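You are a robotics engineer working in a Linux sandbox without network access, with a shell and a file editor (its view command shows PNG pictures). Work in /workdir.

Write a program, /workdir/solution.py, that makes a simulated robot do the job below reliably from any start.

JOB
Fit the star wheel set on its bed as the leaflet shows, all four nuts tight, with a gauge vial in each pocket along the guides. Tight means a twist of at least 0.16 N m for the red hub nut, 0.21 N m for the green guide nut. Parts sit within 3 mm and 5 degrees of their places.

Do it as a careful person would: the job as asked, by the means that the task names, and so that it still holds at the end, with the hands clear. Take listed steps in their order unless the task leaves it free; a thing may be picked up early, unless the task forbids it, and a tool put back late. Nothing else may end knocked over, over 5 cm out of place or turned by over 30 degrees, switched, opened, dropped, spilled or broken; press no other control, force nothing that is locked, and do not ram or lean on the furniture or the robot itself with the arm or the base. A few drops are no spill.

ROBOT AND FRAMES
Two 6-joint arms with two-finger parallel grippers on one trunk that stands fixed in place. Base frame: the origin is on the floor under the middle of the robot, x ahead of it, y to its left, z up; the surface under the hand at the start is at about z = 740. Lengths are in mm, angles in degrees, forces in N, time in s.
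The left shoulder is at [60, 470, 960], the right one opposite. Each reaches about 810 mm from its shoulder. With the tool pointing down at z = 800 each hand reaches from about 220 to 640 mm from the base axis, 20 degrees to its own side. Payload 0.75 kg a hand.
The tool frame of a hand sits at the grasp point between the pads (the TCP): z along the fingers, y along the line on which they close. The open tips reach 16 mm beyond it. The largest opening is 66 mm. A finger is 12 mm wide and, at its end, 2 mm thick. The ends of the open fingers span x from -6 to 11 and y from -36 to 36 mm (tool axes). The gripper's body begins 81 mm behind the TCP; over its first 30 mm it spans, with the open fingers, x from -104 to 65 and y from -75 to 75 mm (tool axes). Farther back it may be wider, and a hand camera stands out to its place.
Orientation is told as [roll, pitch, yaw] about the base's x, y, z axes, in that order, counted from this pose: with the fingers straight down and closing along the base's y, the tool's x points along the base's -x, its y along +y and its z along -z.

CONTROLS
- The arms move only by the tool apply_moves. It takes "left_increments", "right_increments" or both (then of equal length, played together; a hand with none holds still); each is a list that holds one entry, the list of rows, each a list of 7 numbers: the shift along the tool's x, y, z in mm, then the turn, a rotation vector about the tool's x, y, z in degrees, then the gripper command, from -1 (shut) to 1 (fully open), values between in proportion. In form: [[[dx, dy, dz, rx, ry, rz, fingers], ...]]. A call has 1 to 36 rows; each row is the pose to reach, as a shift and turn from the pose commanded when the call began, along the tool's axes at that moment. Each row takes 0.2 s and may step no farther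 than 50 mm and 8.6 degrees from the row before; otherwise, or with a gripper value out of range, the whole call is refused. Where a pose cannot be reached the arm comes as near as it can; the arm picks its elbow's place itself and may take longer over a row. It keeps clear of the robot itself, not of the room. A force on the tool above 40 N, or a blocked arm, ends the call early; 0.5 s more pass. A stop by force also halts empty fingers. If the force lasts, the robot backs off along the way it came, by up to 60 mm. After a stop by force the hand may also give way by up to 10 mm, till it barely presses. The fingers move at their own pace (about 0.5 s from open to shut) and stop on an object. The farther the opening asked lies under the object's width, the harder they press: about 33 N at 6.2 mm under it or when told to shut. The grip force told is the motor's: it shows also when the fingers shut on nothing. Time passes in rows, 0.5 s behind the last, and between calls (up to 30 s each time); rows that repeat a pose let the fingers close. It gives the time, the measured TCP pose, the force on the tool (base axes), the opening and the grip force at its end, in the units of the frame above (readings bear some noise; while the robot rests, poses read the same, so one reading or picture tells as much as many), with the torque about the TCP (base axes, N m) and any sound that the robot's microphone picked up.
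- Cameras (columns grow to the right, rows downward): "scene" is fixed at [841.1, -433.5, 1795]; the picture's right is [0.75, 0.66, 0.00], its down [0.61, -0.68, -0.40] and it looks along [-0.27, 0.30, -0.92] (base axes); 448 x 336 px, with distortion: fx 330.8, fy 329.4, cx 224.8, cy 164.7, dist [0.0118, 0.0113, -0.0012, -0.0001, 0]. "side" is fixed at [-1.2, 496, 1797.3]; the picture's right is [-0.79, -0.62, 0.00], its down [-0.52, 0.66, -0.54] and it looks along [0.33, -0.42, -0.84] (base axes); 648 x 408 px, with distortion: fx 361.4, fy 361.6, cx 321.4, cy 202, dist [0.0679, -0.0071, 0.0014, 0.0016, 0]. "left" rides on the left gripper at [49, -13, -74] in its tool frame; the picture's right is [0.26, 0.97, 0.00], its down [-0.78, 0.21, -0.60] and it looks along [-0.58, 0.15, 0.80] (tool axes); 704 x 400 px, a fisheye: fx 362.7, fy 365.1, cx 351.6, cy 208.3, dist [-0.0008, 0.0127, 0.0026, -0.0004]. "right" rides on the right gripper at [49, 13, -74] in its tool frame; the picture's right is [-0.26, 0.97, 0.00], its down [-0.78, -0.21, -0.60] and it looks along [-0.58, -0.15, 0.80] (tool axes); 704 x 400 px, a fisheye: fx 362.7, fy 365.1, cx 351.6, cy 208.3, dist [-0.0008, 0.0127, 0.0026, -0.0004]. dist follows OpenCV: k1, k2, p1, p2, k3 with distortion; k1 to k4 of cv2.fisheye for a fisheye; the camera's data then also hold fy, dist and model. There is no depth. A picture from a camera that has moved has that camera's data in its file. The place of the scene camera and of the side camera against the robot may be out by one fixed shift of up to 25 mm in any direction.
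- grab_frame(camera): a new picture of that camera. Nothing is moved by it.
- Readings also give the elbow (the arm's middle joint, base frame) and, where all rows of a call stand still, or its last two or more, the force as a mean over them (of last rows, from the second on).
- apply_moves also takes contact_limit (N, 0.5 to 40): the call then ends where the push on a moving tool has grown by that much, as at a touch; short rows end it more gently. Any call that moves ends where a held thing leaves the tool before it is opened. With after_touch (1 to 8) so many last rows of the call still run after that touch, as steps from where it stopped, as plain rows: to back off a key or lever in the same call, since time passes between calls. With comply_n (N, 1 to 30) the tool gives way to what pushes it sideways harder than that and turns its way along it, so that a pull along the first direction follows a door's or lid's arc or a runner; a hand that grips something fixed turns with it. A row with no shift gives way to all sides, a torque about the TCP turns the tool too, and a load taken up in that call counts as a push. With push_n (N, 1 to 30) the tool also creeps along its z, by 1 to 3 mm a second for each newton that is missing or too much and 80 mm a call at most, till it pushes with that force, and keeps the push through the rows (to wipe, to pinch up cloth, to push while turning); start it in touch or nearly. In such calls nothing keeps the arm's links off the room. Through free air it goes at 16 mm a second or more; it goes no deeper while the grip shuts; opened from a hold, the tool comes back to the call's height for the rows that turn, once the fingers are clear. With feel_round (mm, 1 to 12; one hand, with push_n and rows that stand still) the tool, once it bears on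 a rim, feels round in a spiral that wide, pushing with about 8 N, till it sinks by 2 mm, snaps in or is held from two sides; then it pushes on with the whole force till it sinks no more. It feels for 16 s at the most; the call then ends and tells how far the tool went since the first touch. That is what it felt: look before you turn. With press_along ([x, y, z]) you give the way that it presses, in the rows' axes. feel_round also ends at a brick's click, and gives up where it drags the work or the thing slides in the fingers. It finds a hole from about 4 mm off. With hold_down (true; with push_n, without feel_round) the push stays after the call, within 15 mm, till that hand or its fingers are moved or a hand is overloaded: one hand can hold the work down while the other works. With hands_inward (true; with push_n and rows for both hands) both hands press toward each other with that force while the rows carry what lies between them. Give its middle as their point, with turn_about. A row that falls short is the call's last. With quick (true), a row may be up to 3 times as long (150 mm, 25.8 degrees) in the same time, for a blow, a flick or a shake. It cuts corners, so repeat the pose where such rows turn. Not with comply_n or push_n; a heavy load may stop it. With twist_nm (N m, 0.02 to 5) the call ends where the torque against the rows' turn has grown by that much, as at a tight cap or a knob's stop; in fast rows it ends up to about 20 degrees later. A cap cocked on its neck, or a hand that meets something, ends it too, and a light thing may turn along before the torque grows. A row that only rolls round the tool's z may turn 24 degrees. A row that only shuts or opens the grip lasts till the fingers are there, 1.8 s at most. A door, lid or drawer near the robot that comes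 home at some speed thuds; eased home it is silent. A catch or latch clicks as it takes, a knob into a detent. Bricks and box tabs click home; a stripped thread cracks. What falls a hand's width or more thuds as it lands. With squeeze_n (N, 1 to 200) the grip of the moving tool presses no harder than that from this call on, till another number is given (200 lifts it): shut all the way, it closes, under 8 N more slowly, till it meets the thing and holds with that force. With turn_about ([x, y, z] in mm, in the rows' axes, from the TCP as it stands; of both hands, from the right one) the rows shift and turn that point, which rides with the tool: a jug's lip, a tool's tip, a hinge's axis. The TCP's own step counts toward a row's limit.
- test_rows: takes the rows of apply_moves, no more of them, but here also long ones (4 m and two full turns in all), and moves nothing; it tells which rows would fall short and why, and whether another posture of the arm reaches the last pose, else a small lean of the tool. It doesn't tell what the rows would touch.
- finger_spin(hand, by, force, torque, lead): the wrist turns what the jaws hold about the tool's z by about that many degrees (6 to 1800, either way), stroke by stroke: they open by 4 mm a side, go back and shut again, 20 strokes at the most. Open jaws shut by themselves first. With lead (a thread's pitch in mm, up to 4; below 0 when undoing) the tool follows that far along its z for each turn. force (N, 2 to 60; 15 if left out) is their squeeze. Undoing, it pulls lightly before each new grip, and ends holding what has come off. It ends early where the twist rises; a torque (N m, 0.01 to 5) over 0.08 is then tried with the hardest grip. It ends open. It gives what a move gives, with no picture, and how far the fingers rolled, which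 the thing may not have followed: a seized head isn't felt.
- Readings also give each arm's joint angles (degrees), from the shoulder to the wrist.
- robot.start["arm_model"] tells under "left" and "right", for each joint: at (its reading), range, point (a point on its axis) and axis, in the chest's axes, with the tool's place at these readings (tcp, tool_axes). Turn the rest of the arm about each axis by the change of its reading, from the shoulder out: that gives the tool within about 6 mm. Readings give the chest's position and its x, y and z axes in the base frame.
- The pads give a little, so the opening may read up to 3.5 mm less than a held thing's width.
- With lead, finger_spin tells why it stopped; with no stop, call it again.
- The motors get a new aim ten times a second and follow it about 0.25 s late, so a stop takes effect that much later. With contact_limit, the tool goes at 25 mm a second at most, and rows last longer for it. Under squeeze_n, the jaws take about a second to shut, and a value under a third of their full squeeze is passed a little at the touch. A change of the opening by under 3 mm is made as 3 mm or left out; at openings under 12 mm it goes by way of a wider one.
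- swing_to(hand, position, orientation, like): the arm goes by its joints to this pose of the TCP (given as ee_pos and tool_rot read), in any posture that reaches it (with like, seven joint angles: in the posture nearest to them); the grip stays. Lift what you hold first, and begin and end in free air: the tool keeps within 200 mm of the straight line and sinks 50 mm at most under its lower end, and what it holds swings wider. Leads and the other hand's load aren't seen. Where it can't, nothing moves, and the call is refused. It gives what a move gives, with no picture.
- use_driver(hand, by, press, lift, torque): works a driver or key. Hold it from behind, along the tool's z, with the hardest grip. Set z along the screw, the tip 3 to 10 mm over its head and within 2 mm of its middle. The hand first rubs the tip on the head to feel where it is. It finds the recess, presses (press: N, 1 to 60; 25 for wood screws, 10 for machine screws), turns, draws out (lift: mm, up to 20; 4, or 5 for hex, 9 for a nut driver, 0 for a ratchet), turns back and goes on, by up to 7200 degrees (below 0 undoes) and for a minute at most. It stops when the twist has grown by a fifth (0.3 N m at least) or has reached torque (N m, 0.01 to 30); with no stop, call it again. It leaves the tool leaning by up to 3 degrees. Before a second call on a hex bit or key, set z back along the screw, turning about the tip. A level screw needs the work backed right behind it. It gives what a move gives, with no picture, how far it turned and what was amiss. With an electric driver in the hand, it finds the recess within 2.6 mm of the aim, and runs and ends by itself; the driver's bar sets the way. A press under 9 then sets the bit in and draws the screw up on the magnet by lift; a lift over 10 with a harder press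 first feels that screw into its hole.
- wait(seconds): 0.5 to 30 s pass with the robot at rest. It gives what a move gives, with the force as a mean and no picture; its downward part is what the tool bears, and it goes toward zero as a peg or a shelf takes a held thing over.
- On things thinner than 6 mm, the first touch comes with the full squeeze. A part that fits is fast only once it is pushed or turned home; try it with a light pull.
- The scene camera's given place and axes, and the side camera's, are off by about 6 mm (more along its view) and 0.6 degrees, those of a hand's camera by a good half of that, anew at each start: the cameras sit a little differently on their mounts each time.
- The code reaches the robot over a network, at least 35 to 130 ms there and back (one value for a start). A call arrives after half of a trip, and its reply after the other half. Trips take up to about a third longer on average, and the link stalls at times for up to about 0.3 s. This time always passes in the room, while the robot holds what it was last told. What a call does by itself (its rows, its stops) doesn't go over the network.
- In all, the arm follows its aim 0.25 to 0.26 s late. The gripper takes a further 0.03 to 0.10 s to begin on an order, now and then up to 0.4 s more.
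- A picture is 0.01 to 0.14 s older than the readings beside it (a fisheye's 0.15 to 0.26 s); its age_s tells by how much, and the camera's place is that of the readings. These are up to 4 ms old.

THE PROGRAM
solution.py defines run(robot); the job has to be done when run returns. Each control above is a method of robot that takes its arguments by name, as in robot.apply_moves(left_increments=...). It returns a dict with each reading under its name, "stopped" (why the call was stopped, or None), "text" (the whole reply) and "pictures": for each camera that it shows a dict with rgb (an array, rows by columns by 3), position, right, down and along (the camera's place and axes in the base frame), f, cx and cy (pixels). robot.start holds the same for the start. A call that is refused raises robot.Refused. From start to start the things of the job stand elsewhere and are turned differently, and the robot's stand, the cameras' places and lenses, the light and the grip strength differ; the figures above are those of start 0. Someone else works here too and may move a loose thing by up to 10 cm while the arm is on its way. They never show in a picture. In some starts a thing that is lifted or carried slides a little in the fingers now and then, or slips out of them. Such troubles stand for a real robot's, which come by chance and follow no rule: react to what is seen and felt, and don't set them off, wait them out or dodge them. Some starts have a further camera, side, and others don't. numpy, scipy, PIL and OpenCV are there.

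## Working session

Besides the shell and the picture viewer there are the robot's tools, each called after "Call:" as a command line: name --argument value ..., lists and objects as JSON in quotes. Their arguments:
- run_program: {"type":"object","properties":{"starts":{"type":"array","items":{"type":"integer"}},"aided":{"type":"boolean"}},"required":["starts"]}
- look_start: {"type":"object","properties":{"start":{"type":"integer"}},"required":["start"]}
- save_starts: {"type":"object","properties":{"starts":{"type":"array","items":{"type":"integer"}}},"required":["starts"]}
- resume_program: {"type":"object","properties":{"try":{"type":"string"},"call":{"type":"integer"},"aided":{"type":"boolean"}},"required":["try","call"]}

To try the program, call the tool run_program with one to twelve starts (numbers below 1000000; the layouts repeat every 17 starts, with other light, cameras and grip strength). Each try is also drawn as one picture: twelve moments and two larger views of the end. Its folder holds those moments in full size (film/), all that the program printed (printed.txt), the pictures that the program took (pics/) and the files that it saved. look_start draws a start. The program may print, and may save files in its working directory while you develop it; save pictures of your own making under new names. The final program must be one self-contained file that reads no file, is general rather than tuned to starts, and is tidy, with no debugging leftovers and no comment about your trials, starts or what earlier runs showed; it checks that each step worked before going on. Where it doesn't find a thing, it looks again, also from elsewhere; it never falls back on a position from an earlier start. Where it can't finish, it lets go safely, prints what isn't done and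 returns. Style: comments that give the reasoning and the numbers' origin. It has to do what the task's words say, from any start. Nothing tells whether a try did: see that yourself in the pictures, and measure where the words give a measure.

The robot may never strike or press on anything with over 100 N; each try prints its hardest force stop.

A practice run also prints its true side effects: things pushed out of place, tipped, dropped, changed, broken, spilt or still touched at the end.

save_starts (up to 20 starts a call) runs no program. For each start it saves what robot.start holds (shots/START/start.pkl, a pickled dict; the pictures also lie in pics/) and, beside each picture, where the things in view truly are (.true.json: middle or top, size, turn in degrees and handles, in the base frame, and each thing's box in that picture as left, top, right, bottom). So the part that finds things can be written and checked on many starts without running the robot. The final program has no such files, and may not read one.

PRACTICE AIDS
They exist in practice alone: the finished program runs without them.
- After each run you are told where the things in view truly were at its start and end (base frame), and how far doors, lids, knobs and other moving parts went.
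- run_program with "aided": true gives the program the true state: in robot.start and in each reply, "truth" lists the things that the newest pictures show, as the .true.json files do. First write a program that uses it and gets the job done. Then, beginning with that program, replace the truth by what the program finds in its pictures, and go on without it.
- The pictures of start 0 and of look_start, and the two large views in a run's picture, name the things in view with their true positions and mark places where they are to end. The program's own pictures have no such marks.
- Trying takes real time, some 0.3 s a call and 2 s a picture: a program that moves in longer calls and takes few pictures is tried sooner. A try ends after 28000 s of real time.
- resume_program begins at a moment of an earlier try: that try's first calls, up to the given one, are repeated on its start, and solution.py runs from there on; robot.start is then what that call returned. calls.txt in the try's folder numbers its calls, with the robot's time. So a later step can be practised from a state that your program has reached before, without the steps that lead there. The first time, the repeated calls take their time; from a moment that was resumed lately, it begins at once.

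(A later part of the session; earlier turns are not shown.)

```bash
cd /workdir; cat src/60_arm.py src/70_world.py src/75_room.py
```

```text
# ---------------------------------------------------------------------------------------------
# Moving an arm.  Goals are joint readings, so that each joint's friction can be allowed for.
# ---------------------------------------------------------------------------------------------

OPEN = 66.0


class Trouble(Exception):
    """A step has not come off."""


class Arm:
    # Command less reading at which each joint comes to rest after turning up or down: friction,
    # and in the shoulder and the elbow the arm's weight.
    LAG_UP = np.array([0.14, -0.45, 0.1, 0.15, 0.1, 0.2])
    LAG_DOWN = np.array([-0.13, -2.85, -0.7, -0.18, -0.37, -0.2])
    # Between these lags no joint stirs; small corrections start from them so as not to overshoot.
    STILL_UP = np.array([0.09, -0.6, -0.15, 0.05, -0.05, 0.05])
    STILL_DOWN = np.array([-0.09, -2.5, -0.45, -0.05, -0.2, -0.05])
    SLACK = np.array([0.01, 0.06, 0.04, 0.1, 0.05, 0.1])  # smaller turns aren't tried
    # What the offsets don't explain; it changes over about 20 degrees of joint travel.
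    WANDER = np.array([0.6, 0.6, 0.6, 0.2, 0.2, 0.2])

    def __init__(self, robot, belief, side):
        self.robot, self.side = robot, side
        self.sign = 1 if side == "left" else -1
        self.signs = np.array([-1, 1, 1, -1, 1, -1]) if side == "left" else np.ones(6)
        self.shoulder = pose((60, 470 * self.sign, 960))
        self.base = Frame(belief, None, self.shoulder, (4, 4, 2, 0.4, 0.4, 0.2))
        self.joints = Joints(belief, self.base, (1.1, 0.5, 0.6, 3.2, 2, 3.5))
        self.tool = Frame(belief, self.joints, pose(), self.WANDER)
        self.take(robot.start)
        mount = inverse(self.shoulder @ links(self.read)[2]) @ View(robot.start["pictures"][side]).told
        self.camera = Frame(belief, self.tool, mount, (3.5, 3.5, 5, 0.35, 0.35, 0.35))
        self.command, self.grip = self.read, OPEN
        self.in_step = False  # whether self.command is what the robot counts rows from
        self.held = None

    @property
    def read(self):
        return self.joints.read

    def take(self, reply):
        """Notes a reply's readings."""
        reading = {key[len(self.side) + 1:]: value for key, value in reply.items() if key.startswith(self.side + "_")}
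        self.opening, self.force, self.torque = reading["width"], np.array(reading["wrist_force"]), np.array(reading["torque"])
        # The angles are told to a tenth of a degree, a millimetre at the hand; the pose is finer.
        angles = np.delete(reading["joint angles"], 2) * self.signs
        tool = links(angles)[2]
        told = inverse(self.shoulder) @ pose(reading["ee_pos"], Rotation.from_euler("xyz", reading["tool_rot"], degrees=True).as_matrix() @ TOOL_DOWN)
        angles = angles + np.linalg.lstsq(np.vstack([rates(angles, tool[:3, 3]), np.eye(6)]), np.r_[gap(told, tool), np.zeros(6)], rcond=None)[0]
        kept = math.exp(-np.abs(angles - self.read).max() / 20)
        self.tool.local = nudge(kept * gap(self.tool.local, pose()))
        self.tool.doubt(self.WANDER * math.sqrt(1 - kept ** 2), kept)
        self.joints.read = angles

    def tool_at(self, read):
        return self.joints.pose(read) @ self.tool.local

    def azimuth_to(self, point):
        return bearing(point - self.shoulder[:3, 3])

    def reading_for(self, tools, roll=0.0):
        """The joint readings at which the tool truly has these poses."""
        return angles_for(inverse(self.base.pose()) @ tools @ inverse(self.tool.local), roll) - self.joints.offsets

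    def solve(self, goal, seed, point=(0, 0, 0), sideways=0.2, upward=1.0, lean=1.0, swivel=1.0, shoulder=20.0):
        """The readings near seed that bring the tool nearest to a pose.

        The numbers tell which misses count alike: a point of the tool lying sideways or upward of
        its goal, the tool's lean, its other turns, and the shoulder's turn from the seed.
        """
        weights = np.kron(np.eye(2), about(2, -azimuth_of(goal))) / np.array([[sideways, sideways, upward, swivel, lean, swivel]]).T
        stay = 1 / np.array([20, shoulder, 20, 20, 20, 20])
        base = self.base.pose()
        goal, read = goal @ pose(point), seed.copy()
        for _ in range(12):
            now = self.tool_at(read) @ pose(point)
            slopes = np.kron(np.eye(2), base[:3, :3]) @ rates(read + self.joints.offsets, moved(inverse(base), now[:3, 3]))
            limits = np.clip(LOWEST - read, -10, -1e-6), np.clip(HIGHEST - self.LAG_UP - read, 0, 10)
            step = lsq_linear(np.vstack([weights @ slopes, np.diag(stay)]),
                              np.r_[weights @ gap(goal, now), (seed - read) * stay], limits, method="bvls").x
            read = read + step
            if np.abs(step).max() < 0.01:
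                break
        return read

    def path(self, *goals, step=12.0):
        """Readings along straight lines through these poses, or as near to them as the arm gets."""
        path = [self.read]
        for first, last in zip((self.tool.pose(), *goals), goals):
            way = gap(last, first)
            count = 1 + int(max(length(way[:3]) / step, length(way[3:]) / 5))
            for k in range(count):
                path.append(self.solve(between(first, last, (k + 1) / count), path[-1]))
        return path[1:]

    def commands(self, path, fine=False):
        """The commands that take the joints along a path of readings."""
        at, command = self.read, self.command
        up, down = self.LAG_UP, self.LAG_DOWN
        if fine:  # a joint that has stuck at some lag needs that lag again, and more
            lag = np.clip(command - at, down - 0.5, up + 0.5)
            up, down = np.maximum(self.STILL_UP, lag), np.minimum(self.STILL_DOWN, lag)
        commands = []
        for goal in path:
            moving = np.abs(goal - at) > self.SLACK
            command = np.clip(np.where(moving, goal + np.where(goal > at, up, down), command), LOWEST + 0.05, HIGHEST - 0.05)
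            at = np.where(moving, goal, at)
            commands.append(command)
        return commands

    def _note(self, reply):
        self.take(reply)
        self.in_step = not reply["stopped"] and "out of reach" not in reply["text"]
        if reply["stopped"]:
            raise Trouble(f"the {self.side} arm was stopped: {reply['stopped']}")

    def _swing(self, command):
        tool = self.shoulder @ links(command)[2]
        rot = Rotation.from_matrix(tool[:3, :3] @ TOOL_DOWN).as_euler("xyz", degrees=True)
        try:
            reply = self.robot.swing_to(hand=self.side, position=tool[:3, 3].tolist(), orientation=rot.tolist(),
                                        like=np.insert(command * self.signs, 2, 0).tolist())
        except self.robot.Refused as refusal:
            raise Trouble(f"the {self.side} arm cannot go there: {refusal}") from refusal
        self.command = command
        self._note(reply)

    def swing(self, goal):
        """Goes to these readings by the joints."""
        self._swing(self.commands([goal])[0])

    def carry(self, *goals):
        """Goes to these readings by the joints, in short rows: a swing may not flip a laden wrist."""
        self.resume()
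        corners = [self.read]
        for goal in goals:
            if goal[4] * corners[-1][4] < 0:
                # Through the straight wrist, the robot keeps to the path only if the bend alone changes.
                middle = (corners[-1] + goal) / 2
                corners += [np.r_[middle[:4], side * 12 * np.sign(goal[4]), middle[5]] for side in (-1, 1)]
            corners.append(goal)
        path = []
        for first, last in zip(corners, corners[1:]):
            count = 1 + int(np.abs((last - first) / (2.5, 3, 4, 12, 8.2, 12)).max())
            path += list(np.linspace(first, last, count + 1)[1:])
        self.play(self.commands(path))
        if np.abs(self.read - goals[-1]).max() > 25:
            self.in_step = False
            raise Trouble(f"the {self.side} arm has taken another posture")

    def at_ease(self):
        """The command at which no joint is near to stirring."""
        return np.clip(self.read + (self.LAG_UP + self.LAG_DOWN) / 2, LOWEST + 0.05, HIGHEST - 0.05)

    def resume(self):
        """After a stop the robot counts rows from a pose of its own; this gives it a known one."""
        if not self.in_step:
            self._swing(self.at_ease())

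    def play(self, commands, grips=None, **limits):
        """Runs through joint commands, one row each unless that would be too long a step."""
        self.resume()
        queue = list(zip(commands, grips or [self.grip] * len(commands)))
        while queue:
            back, rows, row = inverse(links(self.command)[2]), [], np.zeros(6)
            while queue and len(rows) < 36:
                command, self.grip = queue[0]
                # A row may step 50 mm and 8.6 degrees.
                for count in range(1, 100):
                    partway = self.command + (command - self.command) / count
                    step = gap(back @ links(partway)[2], pose()) - row
                    if length(step[:3]) < 40 and length(step[3:]) < 8.4 and np.abs(partway - self.command).max() < 18:
                        break
                if count == 1:
                    queue.pop(0)
                self.command, row = partway, row + step
                rows.append([*row.tolist(), float(np.clip(2 * self.grip / OPEN - 1, -1, 1))])
            self._note(self.robot.apply_moves(**{self.side + "_increments": [rows]}, **limits))
            if queue:
                self.resume()

    def glide(self, *goals, step=12.0, fine=False):
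        """Goes along straight lines through these poses."""
        self.resume()
        self.play(self.commands(self.path(*goals, step=step), fine))

    def trim(self, goal, point, within=0.4, tries=5):
        """Brings a point of the tool over its goal, sparing the shoulder, which moves in jerks."""
        for _ in range(tries):
            miss = moved(goal, point) - moved(self.tool.pose(), point)
            if length(miss[:2]) < within and abs(miss[2]) < 1.5:
                return
            self.resume()
            self.play(self.commands([self.solve(goal, self.read, point, sideways=0.1, lean=0.7, swivel=0.3, shoulder=0.15)], fine=True))

    def set_grip(self, opening, **limits):
        self.resume()
        self.play([self.command] * 2, [opening] * 2, **limits)

    def rest(self, seconds=0.5):
        self.take(self.robot.wait(seconds=seconds))

    def look(self):
        """A picture, taken once the arm has settled, since it is older than the readings."""
        self.rest()
        view = View(self.robot.grab_frame(camera=self.side)["pictures"][self.side])
        view.blind = finger_mask(view, inverse(self.camera.local), self.opening)
        return view


# ---------------------------------------------------------------------------------------------
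# The things on the table, and keeping track of them.
# ---------------------------------------------------------------------------------------------

# period: the turn after which a part looks the same (0: round).  The fingers take it where it is
# width wide, with their pads at the height grip and their tips no lower than floor.
Kind = namedtuple("Kind", "name shape count height radius period width grip floor")
KINDS = {kind.name: kind for kind in (
    Kind("bed", BED, 1, SHAFT_TOP, 166, 360, 0, 0, 0),
    Kind("guide", GUIDE, 2, 10, 100, 360, 26, 0, 1.8),
    Kind("wheel", WHEEL, 2, 22, 64, 90, 44, 0, 12.3),
    Kind("vial", VIAL, 4, 62, 15, 0, 19.6, 58, 52.5),
    Kind("red nut", RED_NUT, 1, 26, 21.5, 60, 37, 18, 0),
    Kind("green nut", GREEN_NUT, 3, 26, 14.7, 60, 25, 20, 0),
    Kind("spacer", SPACER, 3, 12, 10, 0, 20, 10.5, 2.3),
    Kind("collar", COLLAR, 1, 12, 21, 0, 42, 0, 2.3))}


class Thing(Frame):
    def __init__(self, belief, kind, place, sigma):
        super().__init__(belief, None, place, sigma)
        self.kind, self.shape = kind, kind.shape
        self.fitted = False


class World:
    def __init__(self, robot):
        self.robot, self.belief = robot, Belief()
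        self.arms = [Arm(robot, self.belief, side) for side in ("left", "right")]
        self.things = []
        self.bed = None
        self.area = None  # the outline of where the set was found: there is table for sure

    def add(self, kind, place, sigma):
        self.things.append(Thing(self.belief, kind, place, sigma))
        return self.things[-1]

    def clutter(self, but=None):
        return Clutter(self.bed, [thing for thing in self.things if thing is not but])

    def mark_area(self):
        points = np.vstack([moved(thing.pose(), thing.shape.edges[:, :3]) for thing in self.things])
        self.area = cv2.convexHull(points[:, :2].astype(np.float32))

    def on_table(self, points):
        return all(cv2.pointPolygonTest(self.area, point, False) >= 0 for point in points[:, :2].tolist())

    def spots(self, spacing):
        (x0, y0), (x1, y1) = self.area[:, 0].min(0), self.area[:, 0].max(0)
        return [(x, y) for x in np.arange(x0 + 20, x1, spacing) for y in np.arange(y0 + 20, y1, spacing)]

    def match(self, arm, view, thing, shape=None):
        """Fits a thing where it is believed to be.  Gives the fit and the slopes to adopt it by."""
        back = inverse(arm.camera.pose())
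        slopes = self.belief.slopes(arm.camera, thing)
        blockers = [(other.shape, back @ other.pose()) for other in self.things if other is not thing and shape is None]
        return fit(view, shape or thing.shape, back @ thing.pose(), self.belief.root(slopes), blockers), slopes

    def observe(self, arm, view, thing, least=0.55, shape=None):
        """Corrects the belief by what a picture shows of a thing; tells whether it is there."""
        found, slopes = self.match(arm, view, thing, shape)
        # 22 is what six standard normal numbers' squares exceed once in a thousand times.
        if not found or found.share < least or found.state @ found.state > 22:
            return False
        self.belief.adopt(slopes, found)
        return True

    def find_fingers(self, arm, view):
        """Sets the camera's mount right by the fingertips in a picture."""
        view.blind[:] = False
        seen = self.observe(arm, view, arm.tool, 0.8, FingerTips(arm.opening))
        view.blind = finger_mask(view, inverse(arm.camera.local), arm.opening)
        return seen


# ---------------------------------------------------------------------------------------------
# Whether an arm has the reach, and its hand the room, for a pose.
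# ---------------------------------------------------------------------------------------------

def strain(read):
    """What speaks against these joint readings: about 1 is awkward, infinite is out of reach."""
    _, shoulder, elbow, forearm, bend, roll = np.moveaxis(read, -1, 0)
    out = UPPER_ARM[0] * np.cos(np.radians(shoulder)) + UPPER_ARM[2] * np.sin(np.radians(shoulder)) + FOREARM * np.sin(np.radians(shoulder + elbow))
    # The arm is straight at an elbow of 11 degrees and the wrist at a bend of 0: neither steers
    # well there.  Nearer than 230 mm to the waist's axis the hand comes close to the arm's foot.
    possible = ((shoulder < HIGHEST[1] - Arm.LAG_UP[1]) & (elbow > 15) & (np.abs(bend) > 4) & (bend > -98) & (bend < 118)
                & (np.abs(forearm) < 160) & (np.abs(roll) < 160) & (out > 230))
    cost = (np.clip((shoulder - 62) / 6, 0, None) ** 2 + np.clip((30 - elbow) / 12, 0, None) ** 2
            + np.clip((20 - np.abs(bend)) / 12, 0, None) ** 2 + (forearm / 110) ** 2 + (roll / 150) ** 2)
    return np.where(possible, cost, np.inf)


def crust(low, high, spacing):
    """Points on the faces of a box."""
    lines = [np.linspace(a, b, math.ceil((b - a) / spacing) + 1) for a, b in zip(low, high)]
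    points = np.stack(np.meshgrid(*lines), -1).reshape(-1, 3)
    return points[((points == low) | (points == high)).any(1)]


def hand_cloud(arm, opening):
    """Points on the hand, in the tool's frame, and how far each is to keep from other things."""
    fingers = []
    for side in (-1, 1):
        rings = finger_rings(opening, side)
        for first, last in zip(rings, rings[1:]):
            for ring in np.linspace(last, first, math.ceil((last[0, 2] - first[0, 2]) / 4), endpoint=False):
                fingers += [np.linspace(a, b, math.ceil(length(b - a) / 4), endpoint=False) for a, b in zip(ring, np.roll(ring, 1, 0))]
    fingers = np.vstack(fingers)
    camera = moved(arm.camera.local, crust((-8, -8, -15), (8, 8, 0), 4))
    body = np.vstack([crust((-35, -75, -115), (32, 75, -81), 8), crust((-104, -25, -130), (-35, 25, -81), 12),
                      crust((-33, -35, -230), (33, 35, -115), 12)])
    # The tips are steered by sight to a millimetre; the rest is known less well.
    return (np.vstack([fingers, camera, body]),
            np.r_[np.interp(fingers[:, 2], (-60, 5), (2.5, 0.8)), np.full(len(camera), 2.5), np.full(len(body), 4.0)])


class Clutter:
    """What stands in the way: the table, the leaflet behind the bed, and the things given."""

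    FAR = 30.0  # greater distances are of no interest

    def __init__(self, bed, things):
        self.to_bed = inverse(bed.pose())
        self.things = [(thing.kind, inverse(thing.pose())) for thing in things]

    def distance(self, points, more=(), table=True):
        """How far each point is from the nearest obstacle; more holds further kinds and poses."""
        x, y, z = moved(self.to_bed, points).T
        distance = np.max([175 - x, np.abs(y) - 235, z - 330], 0)
        if table:
            distance = np.minimum(distance, points[:, 2] - TABLE)
        for kind, back in self.things + [(kind, inverse(place)) for kind, place in more]:
            local = moved(back, points)
            near = (local[:, 2] < kind.height + self.FAR) & (np.hypot(local[:, 0], local[:, 1]) < kind.radius + self.FAR)
            if near.any():
                distance[near] = np.minimum(distance[near], kind.shape.distance(local[near]))
        return distance

    def crowding(self, cloud, tools, more=()):
        """What speaks against the hand at these poses: 0 with room to spare, infinite without."""
        points, margins = cloud
        room = np.inf
        for tool in tools:
            placed = moved(tool, points)
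            low = placed[:, 2] < TABLE + 105  # the tallest thing is the red nut on the shaft
            if low.any():
                room = min(room, (self.distance(placed[low], more) / margins[low]).min())
            if room < 1:
                return np.inf
        return 1.5 * max(0.0, 2.5 - room) ** 2
```

```bash
cd /workdir; cat src/80_plans.py src/85_seats.py src/90_handling.py
```

```text
# ---------------------------------------------------------------------------------------------
# Planning how a part gets to its seat.  The bed lies at the end of both arms' reach, where the
# hand has to lean far, and a part keeps the lean it was taken with.  So it may have to be put
# down on the way, to be taken anew or by the other hand.
# ---------------------------------------------------------------------------------------------

# place: in the bed's frame.  The part is threaded on at the height entry above it, and may be let
# go from the height loose down.  It may go on askew by the angles in tilts.
Seat = namedtuple("Seat", "name kind place entry loose tilts")

LEANS = (8, 18, 26, 32, 38, 44, 50, 54, 58, 62, 66)
# Points of the pads to put on a part's middle.  Those at the very tips give reach, at a price.
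PADS = (((3.3, 0, 10), 0.0), ((1, 0, 13.5), 1.5), ((0, 0, 15), 3.0), ((0, 0, 17), 7.0))
PAD = np.array(PADS[0][0])
GAPE = 13.0  # how much wider than a part the fingers open
CLEAR = TABLE + 105  # parts are carried with their undersides above this


def grasps(kind):
    """The tool's poses in a part's frame, and their prices."""
    if kind.name == "guide":
        # Taken across its width, it hangs the worse the farther from its middle that is.
        bites = [(87 * heading(angle), angle + side, 4 * heading(angle)[1] ** 2)
                 for size in range(20, 80, 8) for angle in (size, -size) for side in (90, -90)]
    else:
        phases = {"wheel": range(0, 90, 15), "red nut": [30], "green nut": [30]}.get(kind.name, [0])
        bites = [(0 * Z, phase, 0) for phase in phases]
    tools, prices = [], []
    for lean in LEANS:
        for pad, price in PADS if lean >= 50 and kind.width < 26 else PADS[:1]:
            lowest_corner = tool_axes(0, lean)[2] @ (np.array([FINGER[-1, 2], 0, FINGER[-1, 0]]) - pad)
            for spot, phase, more in bites:
                tools.append(tool_for(pad, spot + max(kind.grip, kind.floor - lowest_corner) * Z, phase, lean))
                prices.append(price + more + (lean / 70) ** 2)
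    return np.array(tools), np.array(prices)


def drawn_back(tools, by, up):
    return shifted(tools @ pose(-by * Z), up * Z)


def close_by(tools):
    return drawn_back(tools, 20, 8)


def afar(tools):
    """Where the hand looks at what it is to take: the camera sees little below the fingers' line."""
    return drawn_back(tools, 65, 14)


class Station:
    """A place to take or leave a part, with the cost for each arm, grasp and way it may lie."""

    def __init__(self, route, place, ways, prices=0.0):
        self.route, self.place, self.ways = route, place, ways
        places = place @ ways
        tools = places @ route.tools[:, None]
        over = shifted(tools, (CLEAR - places[:, 2, 3, None]) * Z)
        costs = []
        for arm in route.arms:
            read = arm.reading_for(tools)
            cost = strain(read)
            for other in (arm.reading_for(poses, read[..., 3]) for poses in (over, afar(tools))):
                cost = np.where(other[..., 4] * read[..., 4] > 0, np.maximum(cost, strain(other)), np.inf)
            costs.append(cost + prices)
        self.costs = np.array(costs).reshape(-1, len(ways))  # a row for each arm and grasp: a hold
        self.checked = np.zeros(self.costs.shape, bool)

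    def best(self, hold):
        """The arm, the grasp and the way the part lies that suit a hold best."""
        arm, grasp = divmod(hold, len(self.route.tools))
        return self.route.arms[arm], self.route.tools[grasp], self.ways[self.costs[hold].argmin()]

    def check(self, hold):
        """Adds the crowding to a hold's best way, which is slow; tells if that changed nothing."""
        way = self.costs[hold].argmin()
        if self.checked[hold, way]:
            return True
        arm, grasp, turned = self.best(hold)
        place = self.place @ turned
        tool = place @ grasp
        over = shifted(tool, (CLEAR - place[2, 3]) * Z)
        tools = [tool, close_by(tool), afar(tool), drawn_back(tool, 42, 11), between(tool, over, 0.2), between(afar(tool), over, 0.3)]
        crowding = self.route.clutter.crowding(self.route.clouds[arm], tools, [(self.route.part.kind, place)])
        self.costs[hold, way] += crowding
        self.checked[hold, way] = True
        return crowding == 0


def turnings(period, step):
    """The turns that leave a part looking the same."""
    return np.array([upright(0, 0, 0, angle) for angle in np.arange(0, 360, period or step)])


class Route:
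    """The cheapest way to a seat for a part that lies on the table or is held."""

    RELAY = 7.0  # the price of putting a part down once more

    def __init__(self, world, part, seat):
        self.world, self.part, self.arms = world, part, world.arms
        self.clutter = world.clutter(part)
        self.clouds = {arm: hand_cloud(arm, part.kind.width + GAPE) for arm in self.arms}
        self.tools, prices = grasps(part.kind)
        holders = [arm.held is part for arm in self.arms]
        if any(holders):
            self.tools, prices = np.r_[self.tools, [inverse(part.local)]], np.r_[prices, np.inf]
            self.origin = None
            self.in_hand = np.where(np.outer(holders, np.isinf(prices)), 0, np.inf).ravel()
        else:
            self.origin = Station(self, part.pose(), turnings(part.kind.period, 6))
        self.prices = np.tile(prices, len(self.arms))
        self.goal = self.seat_station(seat)
        self.cost, self.hold, self.target = self.search([])
        if self.cost > self.RELAY:
            self.cost, self.hold, self.target = self.search(self.relay_stations())

    def seat_station(self, seat):
        kind = seat.kind
        turns = turnings(0 if "nut" in kind.name else kind.period, 3)
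        heights = np.linspace(0, seat.loose, 1 + math.ceil(seat.loose / 5))
        ways, prices = [], []
        for tilt in seat.tilts:
            # It tilts about the fingers' closing line, and that is the same for all its grasps.
            askew = pose(axes=turn(-tilt * heading(azimuth_of(self.tools[-1]) + 90)))
            for height in heights:
                ways += list(pose(height * Z) @ turns @ askew)
                prices += [0.12 * height + 0.3 * tilt] * len(turns)
        return Station(self, self.world.bed.pose() @ seat.place, np.array(ways), np.array(prices))

    def relay_stations(self):
        """Free places on the table, among the spots where the set was found lying."""
        kind, stations = self.part.kind, []
        outline = kind.shape.edges[::12, :3] * (1, 1, 0) + 5 * Z
        yaws = np.arange(0, kind.period or 1, 30)
        for x, y in self.world.spots(70 if len(yaws) > 2 else 45):
            for yaw in yaws:
                place = upright(x, y, TABLE, yaw)
                points = moved(place, outline)
                if self.world.on_table(points) and self.clutter.distance(points, table=False).min() > 18:
                    stations.append(Station(self, place, turnings(kind.period, 15)))
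        return stations

    def search(self, relays):
        """The cost, the first hold and the first station of the best route by up to two relays."""
        table = np.array([station.costs.min(1) for station in relays]).reshape(-1, len(self.prices))
        while True:
            # onward[k][hold]: what is left to pay with that hold and k relays.
            onward, steps = [self.goal.costs.min(1)], []
            for _ in range(2 if relays else 0):
                retaken = table + self.prices + onward[-1]
                left = table + retaken.min(1)[:, None] + self.RELAY
                steps.append((left, retaken))
                onward.append(left.min(0))
            totals = np.array(onward) + (self.origin.costs.min(1) + self.prices if self.origin else self.in_hand)
            count, first = np.unravel_index(totals.argmin(), totals.shape)
            if np.isinf(totals.min()):
                return np.inf, None, None
            hold, stops, visited = first, [(self.origin, first)] if self.origin else [], []
            for left, retaken in steps[:count][::-1]:
                visited.append(left[:, hold].argmin())
                stops.append((relays[visited[-1]], hold))
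                hold = retaken[visited[-1]].argmin()
                stops.append((relays[visited[-1]], hold))
            if all([station.check(hold) for station, hold in stops + [(self.goal, hold)]]):
                return totals.min(), first, relays[visited[0]] if visited else self.goal
            for k in visited:
                table[k] = relays[k].costs.min(1)


def seats():
    """The leaflet's steps, each a list of seats; within a step the farthest comes first."""
    def seat(name, kind, at, z, top, loose=0, tilts=(0,)):
        return Seat(name, KINDS[kind], pose((*at[:2], z)), top - z, loose, tilts)

    hub, posts = 0 * Z, list(zip(("middle", "left", "right"), POSTS))
    return [
        seat("the collar", "collar", hub, 0, SHAFT_TOP, 10),
        seat("the lower guide", "guide", hub, 12, POST_TOP, 10),
        seat("the lower wheel", "wheel", hub, 12, SHAFT_TOP, 10),
        *(seat(f"the {name} spacer", "spacer", at, 22, POST_TOP, 33, (0, 4, 8)) for name, at in posts),
        seat("the upper guide", "guide", hub, 34, POST_TOP, 10),
        seat("the upper wheel", "wheel", hub, 34, SHAFT_TOP, 5),
        *(seat(f"the {name} green nut", "green nut", at, 52.3, POST_TOP, 3, (0, 4)) for name, at in posts),
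        seat("the red nut", "red nut", hub, 64, SHAFT_TOP),
        *(seat(f"the vial at {angle} degrees", "vial", 58 * heading(angle), 0, 44, 17) for angle in (22.5, -22.5, 67.5, -67.5))]


# ---------------------------------------------------------------------------------------------
# Taking a part, carrying it and leaving it.
# ---------------------------------------------------------------------------------------------

RESTING = np.array([1.5, 1.5, 0.3, 0.1, 0.1, 3.0])  # how unsure a part is that was left on the table
SEATED = np.array([0.4, 0.4, 0.4, 0.3, 0.3, 0.5])  # the holes have half a millimetre of play


def unsure(kind, sigma):
    """A round part's turn about its axis can't be seen, and so isn't doubted."""
    return np.array(sigma) * [1, 1, 1, 1, 1, 1 if kind.period else 0.01]


def over(tool, place):
    """The pose straight above, at which a part that has this place is clear of everything."""
    return shifted(tool, (CLEAR - place[2, 3]) * Z)


class Handling:
    def __init__(self, world):
        self.world = world

    def travel(self, arm, tool, roll=0.0):
        """Swings to a pose, as much higher as it takes to pass over everything."""
        world, first, last = self.world, arm.read, arm.reading_for(tool, roll)
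        if np.isnan(last).any():
            raise Trouble(f"a place is too far for the {arm.side} arm")
        points = hand_cloud(arm, arm.opening)[0][::3]
        if arm.held:
            points = np.vstack([points, moved(arm.held.local, arm.held.shape.edges[::10, :3])])
        clutter = world.clutter(arm.held)
        for raised in np.outer((0, 4, 8, 14, 22), np.eye(6)[1]):
            rooms = [clutter.distance(moved(arm.tool_at(read - raised), points)).min() for read in np.linspace(first, last, 25)]
            if min(rooms) > 20:
                break
        corners = (first - raised, last - raised, last) if raised.any() else (last,)
        if arm.held:
            arm.carry(*corners)
        else:
            for corner in corners:
                arm.swing(corner)

    def park(self, arm):
        """Takes a hand up and back on its own side, out of the other's way."""
        tool = pose(arm.shoulder[:3, 3] + (280, 0, 20), tool_axes(0, 10))
        if length(arm.tool.pose()[:3, 3] - tool[:3, 3]) > 60:
            self.travel(arm, tool)

    def go_over(self, arm, tool, place):
        for other in self.world.arms:
            if other is not arm:
                self.park(other)
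        self.travel(arm, over(tool, place), arm.reading_for(tool)[3])

    def see(self, arm, *things):
        """Takes a picture and corrects the belief by these things; gives those that it shows."""
        view = arm.look()
        return [thing for thing in things if self.world.observe(arm, view, thing)]

    def stack(self):
        return [self.world.bed] + [thing for thing in self.world.things if thing.fitted]

    def see_held(self, arm, *things, slip=1.0):
        """Looks at some things and at the held part, which may have slid by about slip mm."""
        part, view = arm.held, arm.look()
        if abs(arm.opening - part.kind.width) > 5:
            raise Trouble(f"the {part.kind.name} is not in the fingers")
        for thing in things:
            self.world.observe(arm, view, thing)
        grasp = inverse(part.local)
        pivot = upright(*moved(grasp, PAD), azimuth_of(grasp))
        for size in (slip, 4.0):
            # The pads leave it free to slide between them and to tip about the closing line.
            part.doubt(unsure(part.kind, size * np.array([1, 0.1, 1, 0.3, 2, 0.5])), pivot=pivot)
            if self.world.observe(arm, view, part):
                return
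        raise Trouble(f"the {part.kind.name} does not lie in the fingers as it should")

    def take(self, route):
        part, kind = route.part, route.part.kind
        arm, grasp, way = route.origin.best(route.hold)

        def goal():
            return part.pose() @ way @ grasp

        self.go_over(arm, goal(), part.pose())
        arm.set_grip(kind.width + GAPE)
        for approach, doubt in ((afar, 2.0), (close_by, 0.3)):
            arm.glide(approach(goal()), step=20)
            part.doubt(unsure(kind, doubt * np.array([1, 1, 0, 0, 0, 1])))
            if not self.see(arm, part):
                raise Trouble(f"the {kind.name} is not where it was")
        arm.glide(shifted(goal(), 3 * Z), step=6)
        arm.glide(goal(), fine=True)
        arm.trim(goal(), PAD, within=0.7)
        arm.set_grip(0, squeeze_n=200)
        # Closing, the fingers push the part to their middle.
        place = part.pose()
        aside = moved(inverse(arm.tool.pose()), goal()[:3, 3])[1]
        part.put(arm.tool, shifted(place, -aside * arm.tool.pose()[:3, 1]), unsure(kind, (0.3, 0.3, 0.3, 0.3, 0.3, 2)))
        arm.held = part
        arm.glide(over(arm.tool.pose(), place))
        self.see_held(arm, slip=1.5)

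    def let_go(self, arm, parent, place, sigma):
        """Opens the hand and draws it back to where it sees the part."""
        part = arm.held
        arm.set_grip(part.kind.width + GAPE)
        arm.held = None
        part.put(parent, place, unsure(part.kind, sigma))
        arm.glide(close_by(arm.tool.pose()), afar(arm.tool.pose()), step=8)

    def rise(self, arm):
        """Takes the empty hand up until it is clear of everything."""
        tool = arm.tool.pose()
        arm.glide(shifted(tool, max(0.0, CLEAR + 25 - tool[2, 3]) * Z), step=25)

    def put_down(self, route):
        arm, grasp, way = route.target.best(route.hold)
        part, place = arm.held, route.target.place @ way
        self.go_over(arm, place @ grasp, place)
        self.see_held(arm)
        arm.glide(shifted(place @ inverse(part.local), 12 * Z), step=15)
        # The table's height is known to 2 mm or so, and the arm gives as much to 4 N.
        arm.glide(shifted(place @ inverse(part.local), -2.5 * Z), step=3, fine=True)
        self.let_go(arm, None, upright(*part.pose()[:2, 3], TABLE, yaw_of(part.pose())), RESTING)
        seen = self.see(arm, part)
        self.rise(arm)
        if not seen:
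            raise Trouble(f"the {part.kind.name} did not stay where it was put down")

    def thread_on(self, route, seat):
        """Lowers the held part on to its seat, and lets go of it."""
        arm, grasp, way = route.goal.best(route.hold)
        bed, part, release = self.world.bed, arm.held, way[2, 3]

        def goal(height):
            return bed.pose() @ seat.place @ shifted(way, (height - release) * Z) @ inverse(part.local)

        def height_now():
            return (inverse(bed.pose() @ seat.place) @ part.pose())[2, 3]

        self.go_over(arm, goal(release), bed.pose() @ seat.place @ way)
        self.see_held(arm, *self.stack())
        # Each attempt begins just above the place where the last one stuck.
        mouth = seat.entry
        for _ in range(10):
            arm.glide(goal(mouth + 9))
            self.see_held(arm, *self.stack(), slip=0.3)
            arm.glide(goal(mouth + 3), fine=True)
            arm.trim(goal(mouth + 3), part.local[:3, 3])
            arm.glide(goal(mouth - 8), step=1.5, fine=True)
            if height_now() < mouth - 3.5 and mouth - 8 > release:
                arm.glide(goal(release - 2), step=4, fine=True)
            if height_now() < release + 2.5 and height_now() < mouth - 3.5:
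                break
            mouth = min(seat.entry, height_now())
        else:
            raise Trouble(f"{seat.name} does not go on")
        self.see_held(arm, *self.stack(), slip=0.5)
        yaw = yaw_of(inverse(bed.pose()) @ part.pose())
        yaw -= wrap(yaw, part.kind.period) if part.kind.name in ("guide", "wheel") else 0
        self.let_go(arm, bed, bed.pose() @ seat.place @ upright(0, 0, 0, yaw), SEATED * (1, 1, 1, 1, 1, 4))
        part.fitted = True
        seen = self.see(arm, *self.stack())
        self.rise(arm)
        if part not in seen:
            raise Trouble(f"{seat.name} is not seen on its seat")
```

```bash
cd /workdir; cat dev/h.py dev/x0.py dev/spy.py dev/y1.py dev/y2.py; cat tools/build.py
```

```text
# ======== development harness ========
import sys,pickle,io,base64,time,traceback,zlib
np.set_printoptions(precision=2,suppress=True,linewidth=220)
OUT=open('out.txt','w',buffering=1)
def say(*a): print(*a,file=OUT)
class Proxy:
    def __init__(s,r,n=0): s.r=r; s.n=n; s.start=r.start; s.Refused=r.Refused; s.last=r.start; s.truth=r.start.get('truth'); s.t=r.start.get('t',0)
    def __getattr__(s,k):
        f=getattr(s.r,k)
        def g(**kw):
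            s.n+=1; r=f(**kw); s.last=r; s.truth=r.get('truth',s.truth); s.t=r.get('t',s.t)
            for key in r:
                if 'sound' in key or 'hear' in key: say('  SOUND',s.n,key,r[key])
            if r.get('stopped'): say('  STOP',s.n,r['stopped'])
            return r
        return g
NAMES={'star wheel':'wheel','curved guide':'guide','gauge vial':'vial','red hub nut':'red nut','green guide nut':'green nut','post spacer':'spacer','shaft collar':'collar'}
def tp(t):
    W=upright(*t['centre'][:2],t['foot_top_z'][0],t['yaw'])
    return W@upright(0,0,0,90)@pose((-42.2,0,0)) if t['name']=='curved guide' else W@upright(0,0,0,30) if 'nut' in t['name'] else W
def truths(robot):
    T=robot.truth or []
    return [t for t in (T['things'] if isinstance(T,dict) else T) if t['name'] in NAMES]
def tnear(W,thing):
    T=[t for t in truths(W.robot) if NAMES[t['name']]==thing.kind.name]
    if not T: return None
    t=min(T,key=lambda t:length(tp(t)[:3,3]-thing.pose()[:3,3])); return (t['centre'],t['foot_top_z'],t['yaw'],t['tilt'])
def snap(W,arm,view,tag,sc=1.5):
    im=cv2.resize(view.rgb[...,::-1],None,fx=sc,fy=sc,interpolation=cv2.INTER_CUBIC).copy(); back=inverse(arm.camera.pose())
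    th=[(t.shape,back@t.pose()) for t in W.things]
    for k,(s,f) in enumerate(th):
        p,_=sighted(view,s,f,[t for j,t in enumerate(th) if j!=k and length(t[1][:3,3]-f[:3,3])<200],400)
        if len(p):
            for u,v in view.pixels(moved(f,p))[::2]: cv2.circle(im,(int(((u+.5)*sc-.5)*16),int(((v+.5)*sc-.5)*16)),10,(255,0,255),-1,cv2.LINE_AA,4)
    cv2.imwrite(f's{W.robot.n:04d}_{tag}.jpg',im[::-1,::-1],[cv2.IMWRITE_JPEG_QUALITY,88])
def _named():
    d={'kind:'+k:v for k,v in KINDS.items()}; d.update({'shape:'+k:v.shape for k,v in KINDS.items()}); return d
def checkpoint(W,name,extra=None):
    W.arms[0].rest(); ids={id(v):k for k,v in _named().items()}; ids[id(W.robot)]='robot'
    class P(pickle.Pickler):
        def persistent_id(s,o): return 'class:'+o.__name__ if isinstance(o,type) and globals().get(o.__name__) is o and o.__module__==World.__module__ else ids.get(id(o))
        def reducer_override(s,o):
            if type(o).__module__==World.__module__ and not isinstance(o,type):
                return (tuple.__new__,(type(o),tuple(o))) if isinstance(o,tuple) else (object.__new__,(type(o),),o.__dict__)
            return NotImplemented
    b=io.BytesIO(); P(b).dump((W,extra)); open(f'ck_{name}_{W.robot.n}.txt','w').write(f"\nCK=({W.robot.n},'{base64.b64encode(zlib.compress(b.getvalue())).decode()}')\n"); say('checkpoint',name,W.robot.n)
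def restore(robot):
    P=Proxy(robot,CK[0]); d=_named(); d['robot']=P
    class U(pickle.Unpickler):
        def persistent_load(s,k): return globals()[k[6:]] if k.startswith('class:') else d[k]
    return U(io.BytesIO(zlib.decompress(base64.b64decode(CK[1])))).load()
def guarded(f):
    def run(robot):
        try: f(robot)
        except Exception: say(traceback.format_exc()); print(traceback.format_exc()[-400:])
    return run

def az(arm,p): return bearing(np.asarray(p)-arm.shoulder[:3,3])
def st(arm,m=''): say(f'{m:10s} n={arm.robot.n} t={arm.robot.t:.0f} q',arm.read,'lag',arm.command-arm.read,'tcp',arm.tool.pose()[:3,3],'f',arm.force,'tq',arm.torque,'w',arm.opening)
def see(W,arm,things,tag,least=.5):
    v=arm.look(); o=[]
    for t in things:
        f,sl=W.match(arm,v,t)
        if f is None: o.append(f'{t.kind.name}:none'); continue
        d=gap(inverse(inverse(arm.camera.pose())@t.pose())@f.pose,pose()); ok=f.share>least and f.state@f.state<22
        o.append(f'{t.kind.name}:{ok} {f.share:.2f} n{f.seen} chi{f.state@f.state:.1f} {d}')
        if ok: W.belief.adopt(sl,f)
    say('  see',W.robot.n,tag,' | '.join(o)); snap(W,arm,v,tag); return v
def begin(robot,hub=614.5,sides=(0,1)):
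    W=World(Proxy(robot)); W.bed=W.add(KINDS['bed'],upright(hub,30,750,0),(1,1,.3,.05,.05,.3))
    for t in truths(W.robot): W.add(KINDS[NAMES[t['name']]],tp(t),(1.5,1.5,.3,.1,.1,2))
    for arm in W.arms: say('fingers',W.find_fingers(arm,View(robot.start['pictures'][arm.side])))
    for arm in W.arms: arm.swing(arm.reading_for(tool_for((0,0,0),(330,440*arm.sign,980),0,10)))
    for k in sides:
        arm=W.arms[k]; c=W.bed.pose()[:3,3]
        for da,lean,d in ((0,35,170),(-25,40,150),(25,30,150),(0,45,120)):
            arm.swing(arm.reading_for(tool_for((10,0,d),c+(-20,0,20),az(arm,c)+da,lean))); see(W,arm,[W.bed],'bed')
        say(arm.joints.offsets)
        arm.swing(arm.reading_for(tool_for((0,0,0),(330,440*arm.sign,980),0,10)))
    return W
def near(W,name,p): return min((t for t in W.things if t.kind.name==name),key=lambda t:length(t.pose()[:2,3]-p[:2]))

# ---- logging wrappers
def _wrap(cls,name,before=None,after=None):
    f=getattr(cls,name)
    def g(s,*a,**k):
        if before: before(s,*a,**k)
        r=f(s,*a,**k)
        if after: after(s,r,*a,**k)
        return r
    setattr(cls,name,g)
G={'W':None,'view':None,'log':[],'seat':None}
def desc(st,hold):
    arm,g,way=st.best(hold); T=st.place@way@g
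    return f"{arm.side[0]} ({st.place[0,3]:.0f},{st.place[1,3]:.0f}) L{180-tilt_of(T):.0f} a{wrap(azimuth_of(T)-arm.azimuth_to(T[:3,3])):.0f} h{way[2,3]:.0f} t{tilt_of(way):.0f} c{st.costs[hold].min():.1f} q{np.round(arm.reading_for(T)[1:5]).astype(int).tolist()}"
def r1(v): return '['+' '.join('%.1f'%x for x in np.ravel(v))+']'
def flush():
    if G['view']:
        arm,v,n=G['view']; say(f'   look {n}',' | '.join(G['log'])); G['log']=[]; G['view']=None
        G['snap'](arm,v,n)
def _snap(arm,view,n,sc=1.25):
    W=G['W']; im=cv2.resize(view.rgb[...,::-1],None,fx=sc,fy=sc,interpolation=cv2.INTER_CUBIC).copy(); back=inverse(G['cam'])
    th=[(s,back@f) for s,f in G['poses']]
    for k,(s,f) in enumerate(th):
        if length(f[:3,3])>330: continue
        p,_=sighted(view,s,f,[t for j,t in enumerate(th) if j!=k and length(t[1][:3,3]-f[:3,3])<200],200)
        if len(p):
            for u,v in view.pixels(moved(f,p))[::2]: cv2.circle(im,(int(((u+.5)*sc-.5)*16),int(((v+.5)*sc-.5)*16)),10,(255,0,255),-1,cv2.LINE_AA,4)
    cv2.imwrite(f's{n:04d}.jpg',im[::-1,::-1],[cv2.IMWRITE_JPEG_QUALITY,85])
G['snap']=_snap
def _keep(arm): G['cam']=arm.camera.pose(); G['poses']=[(t.shape,t.pose()) for t in G['W'].things]
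def _looked(s,v): G['view']=(s,v,s.robot.n); _keep(s)
_wrap(Arm,'look',lambda s:flush(),_looked)
_match=World.match
def match(s,arm,view,thing,shape=None):
    f,sl=_match(s,arm,view,thing,shape); nm=thing.kind.name.replace(' nut','N') if hasattr(thing,'kind') else 'fingers'
    if f is not None:
        d=gap(inverse(inverse(arm.camera.pose())@thing.pose())@f.pose,pose())
        G['log'].append(f'{nm}{"*" if thing is arm.held else ""} {f.share:.2f} n{f.seen} x{f.state@f.state:.0f}'+(' '+r1(d) if not getattr(thing,'fitted',0) or np.abs(d).max()>1 else ''))
    elif not getattr(thing,'fitted',0): G['log'].append(nm+' none')
    return f,sl
World.match=match
_wrap(World,'observe',None,lambda s,r,arm,*a,**k:_keep(arm))
def rel(arm):
    W=G['W']; p=arm.held; seat=G['seat']
    if p is None or seat is None: return ''
    T=inverse(W.bed.pose()@seat.place)@p.pose()
    if length(T[:2,3])>30: return ''
    a=azimuth_of(arm.tool.pose())-yaw_of(W.bed.pose()); R=about(2,-a)
    return f'rel {r1(R@T[:3,3])} tilt {r1((R@T[:3,2])[:2]*57.3)}'+(f' yaw {wrap(yaw_of(T),p.kind.period):.1f}' if p.kind.name in('guide','wheel') else '')
def _played(s,r,*a,**k):
    x=rel(s)
    if x: say(f'     n{s.robot.n}',x,'lag %.2f'%(s.command-s.read)[1],'q1 %.1f'%s.read[1],'f',r1(s.force),'w',s.opening)
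_wrap(Arm,'play',lambda *a,**k:flush(),_played)
_wrap(Arm,'_swing',lambda *a,**k:flush())
def _take(s,route): flush(); say(f'TAKE n{s.world.robot.n} t{s.world.robot.t:.0f} {route.part.kind.name} cost {route.cost:.1f} p{route.prices[route.hold]:.1f}',desc(route.origin,route.hold),'->',desc(route.target,route.hold))
def _taken(s,r,route):
    flush(); arm,grasp,way=route.origin.best(route.hold); p=route.part; A=inverse(p.local); B=way@grasp; R=about(2,-azimuth_of(B))
    say('  hold err',r1(R@(moved(A,PAD)-moved(B,PAD))),r1(R@gap(A,B)[3:]),'w',arm.opening,'truth',tnear(s.world,p))
_wrap(Handling,'take',_take,_taken)
_wrap(Handling,'put_down',lambda s,route:say(f'PUT n{s.world.robot.n} t{s.world.robot.t:.0f}',desc(route.target,route.hold)))
def _thread(s,route,seat): G['seat']=seat; say(f'THREAD n{s.world.robot.n} t{s.world.robot.t:.0f} {seat.name} entry {seat.entry:.1f}',desc(route.goal,route.hold))
def _threaded(s,r,route,seat): flush(); G['seat']=None; say('  DONE',seat.name,tnear(s.world,route.part))
_wrap(Handling,'thread_on',_thread,_threaded)

def setup(robot):
    P=Proxy(robot); W=G['W']=World(P); H=Handling(W)
    hub=564.5 if max(t['centre'][0] for t in truths(P) if 'guide'==NAMES[t['name']])<678 else 614.5
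    W.bed=W.add(KINDS['bed'],upright(hub,30,752,0),(1,1,.5,.05,.05,.3))
    for arm in W.arms: W.find_fingers(arm,View(robot.start['pictures'][arm.side]))
    T={tuple(t['centre']):t for t in truths(P)}
    for arm in W.arms: H.park(arm)
    for c in ('scene',): P.grab_frame(camera=c); T.update({tuple(t['centre']):t for t in truths(P)})
    for t in T.values(): W.add(KINDS[NAMES[t['name']]],tp(t),unsure(KINDS[NAMES[t['name']]],(1.5,1.5,.3,.1,.1,2)))
    W.mark_area(); say('things',len(W.things),hub)
    for arm in W.arms:
        c=W.bed.pose()[:3,3]
        for da,lean,d in ((0,35,170),(-25,40,150),(25,30,150),(0,45,120)):
            H.travel(arm,tool_for((10,0,d),c+(-20,0,20),az(arm,c)+da,lean)); H.see(arm,W.bed)
        flush(); say(arm.joints.offsets); H.park(arm)
    return W,H
def fill(W,H,seat):
    for k in range(6):
        route=min((Route(W,p,seat) for p in W.things if p.kind is seat.kind and not p.fitted),key=lambda r:r.cost); part=route.part
        try: H.take(route)
        except Trouble as e:
            flush(); say('TROUBLE',e)
            if 'not where' not in str(e): raise
            arm=route.origin.best(route.hold)[0]; H.rise(arm); H.park(arm); W.robot.grab_frame(camera='scene')
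            others=[p for p in W.things if p is not part and p.kind is part.kind]
            T=[t for t in truths(W.robot) if NAMES[t['name']]==part.kind.name and all(length(tp(t)[:3,3]-o.pose()[:3,3])>12 for o in others)]
            part.put(None,tp(T[0]),unsure(part.kind,(3,3,.3,.1,.1,2))); continue
        route=Route(W,part,seat)
        if route.target is route.goal: H.thread_on(route,seat); return part
        H.put_down(route)
def work(W,H,first,last):
    for k in range(first,last):
        try: fill(W,H,seats()[k])
        except Trouble as e: flush(); say('TROUBLE',e); print('TROUBLE',k,e); return
        checkpoint(W,f's{k+1}')
@guarded
def run(robot):
    W,H=setup(robot); checkpoint(W,'s0'); work(W,H,0,8)
import sys,glob
# build.py [dev files...]: src/*.py followed by the given files -> solution.py
open('/workdir/solution.py','w').write(''.join(open(f).read() for f in sorted(glob.glob('/workdir/src/[0-9]*.py'))+sys.argv[1:]))
```

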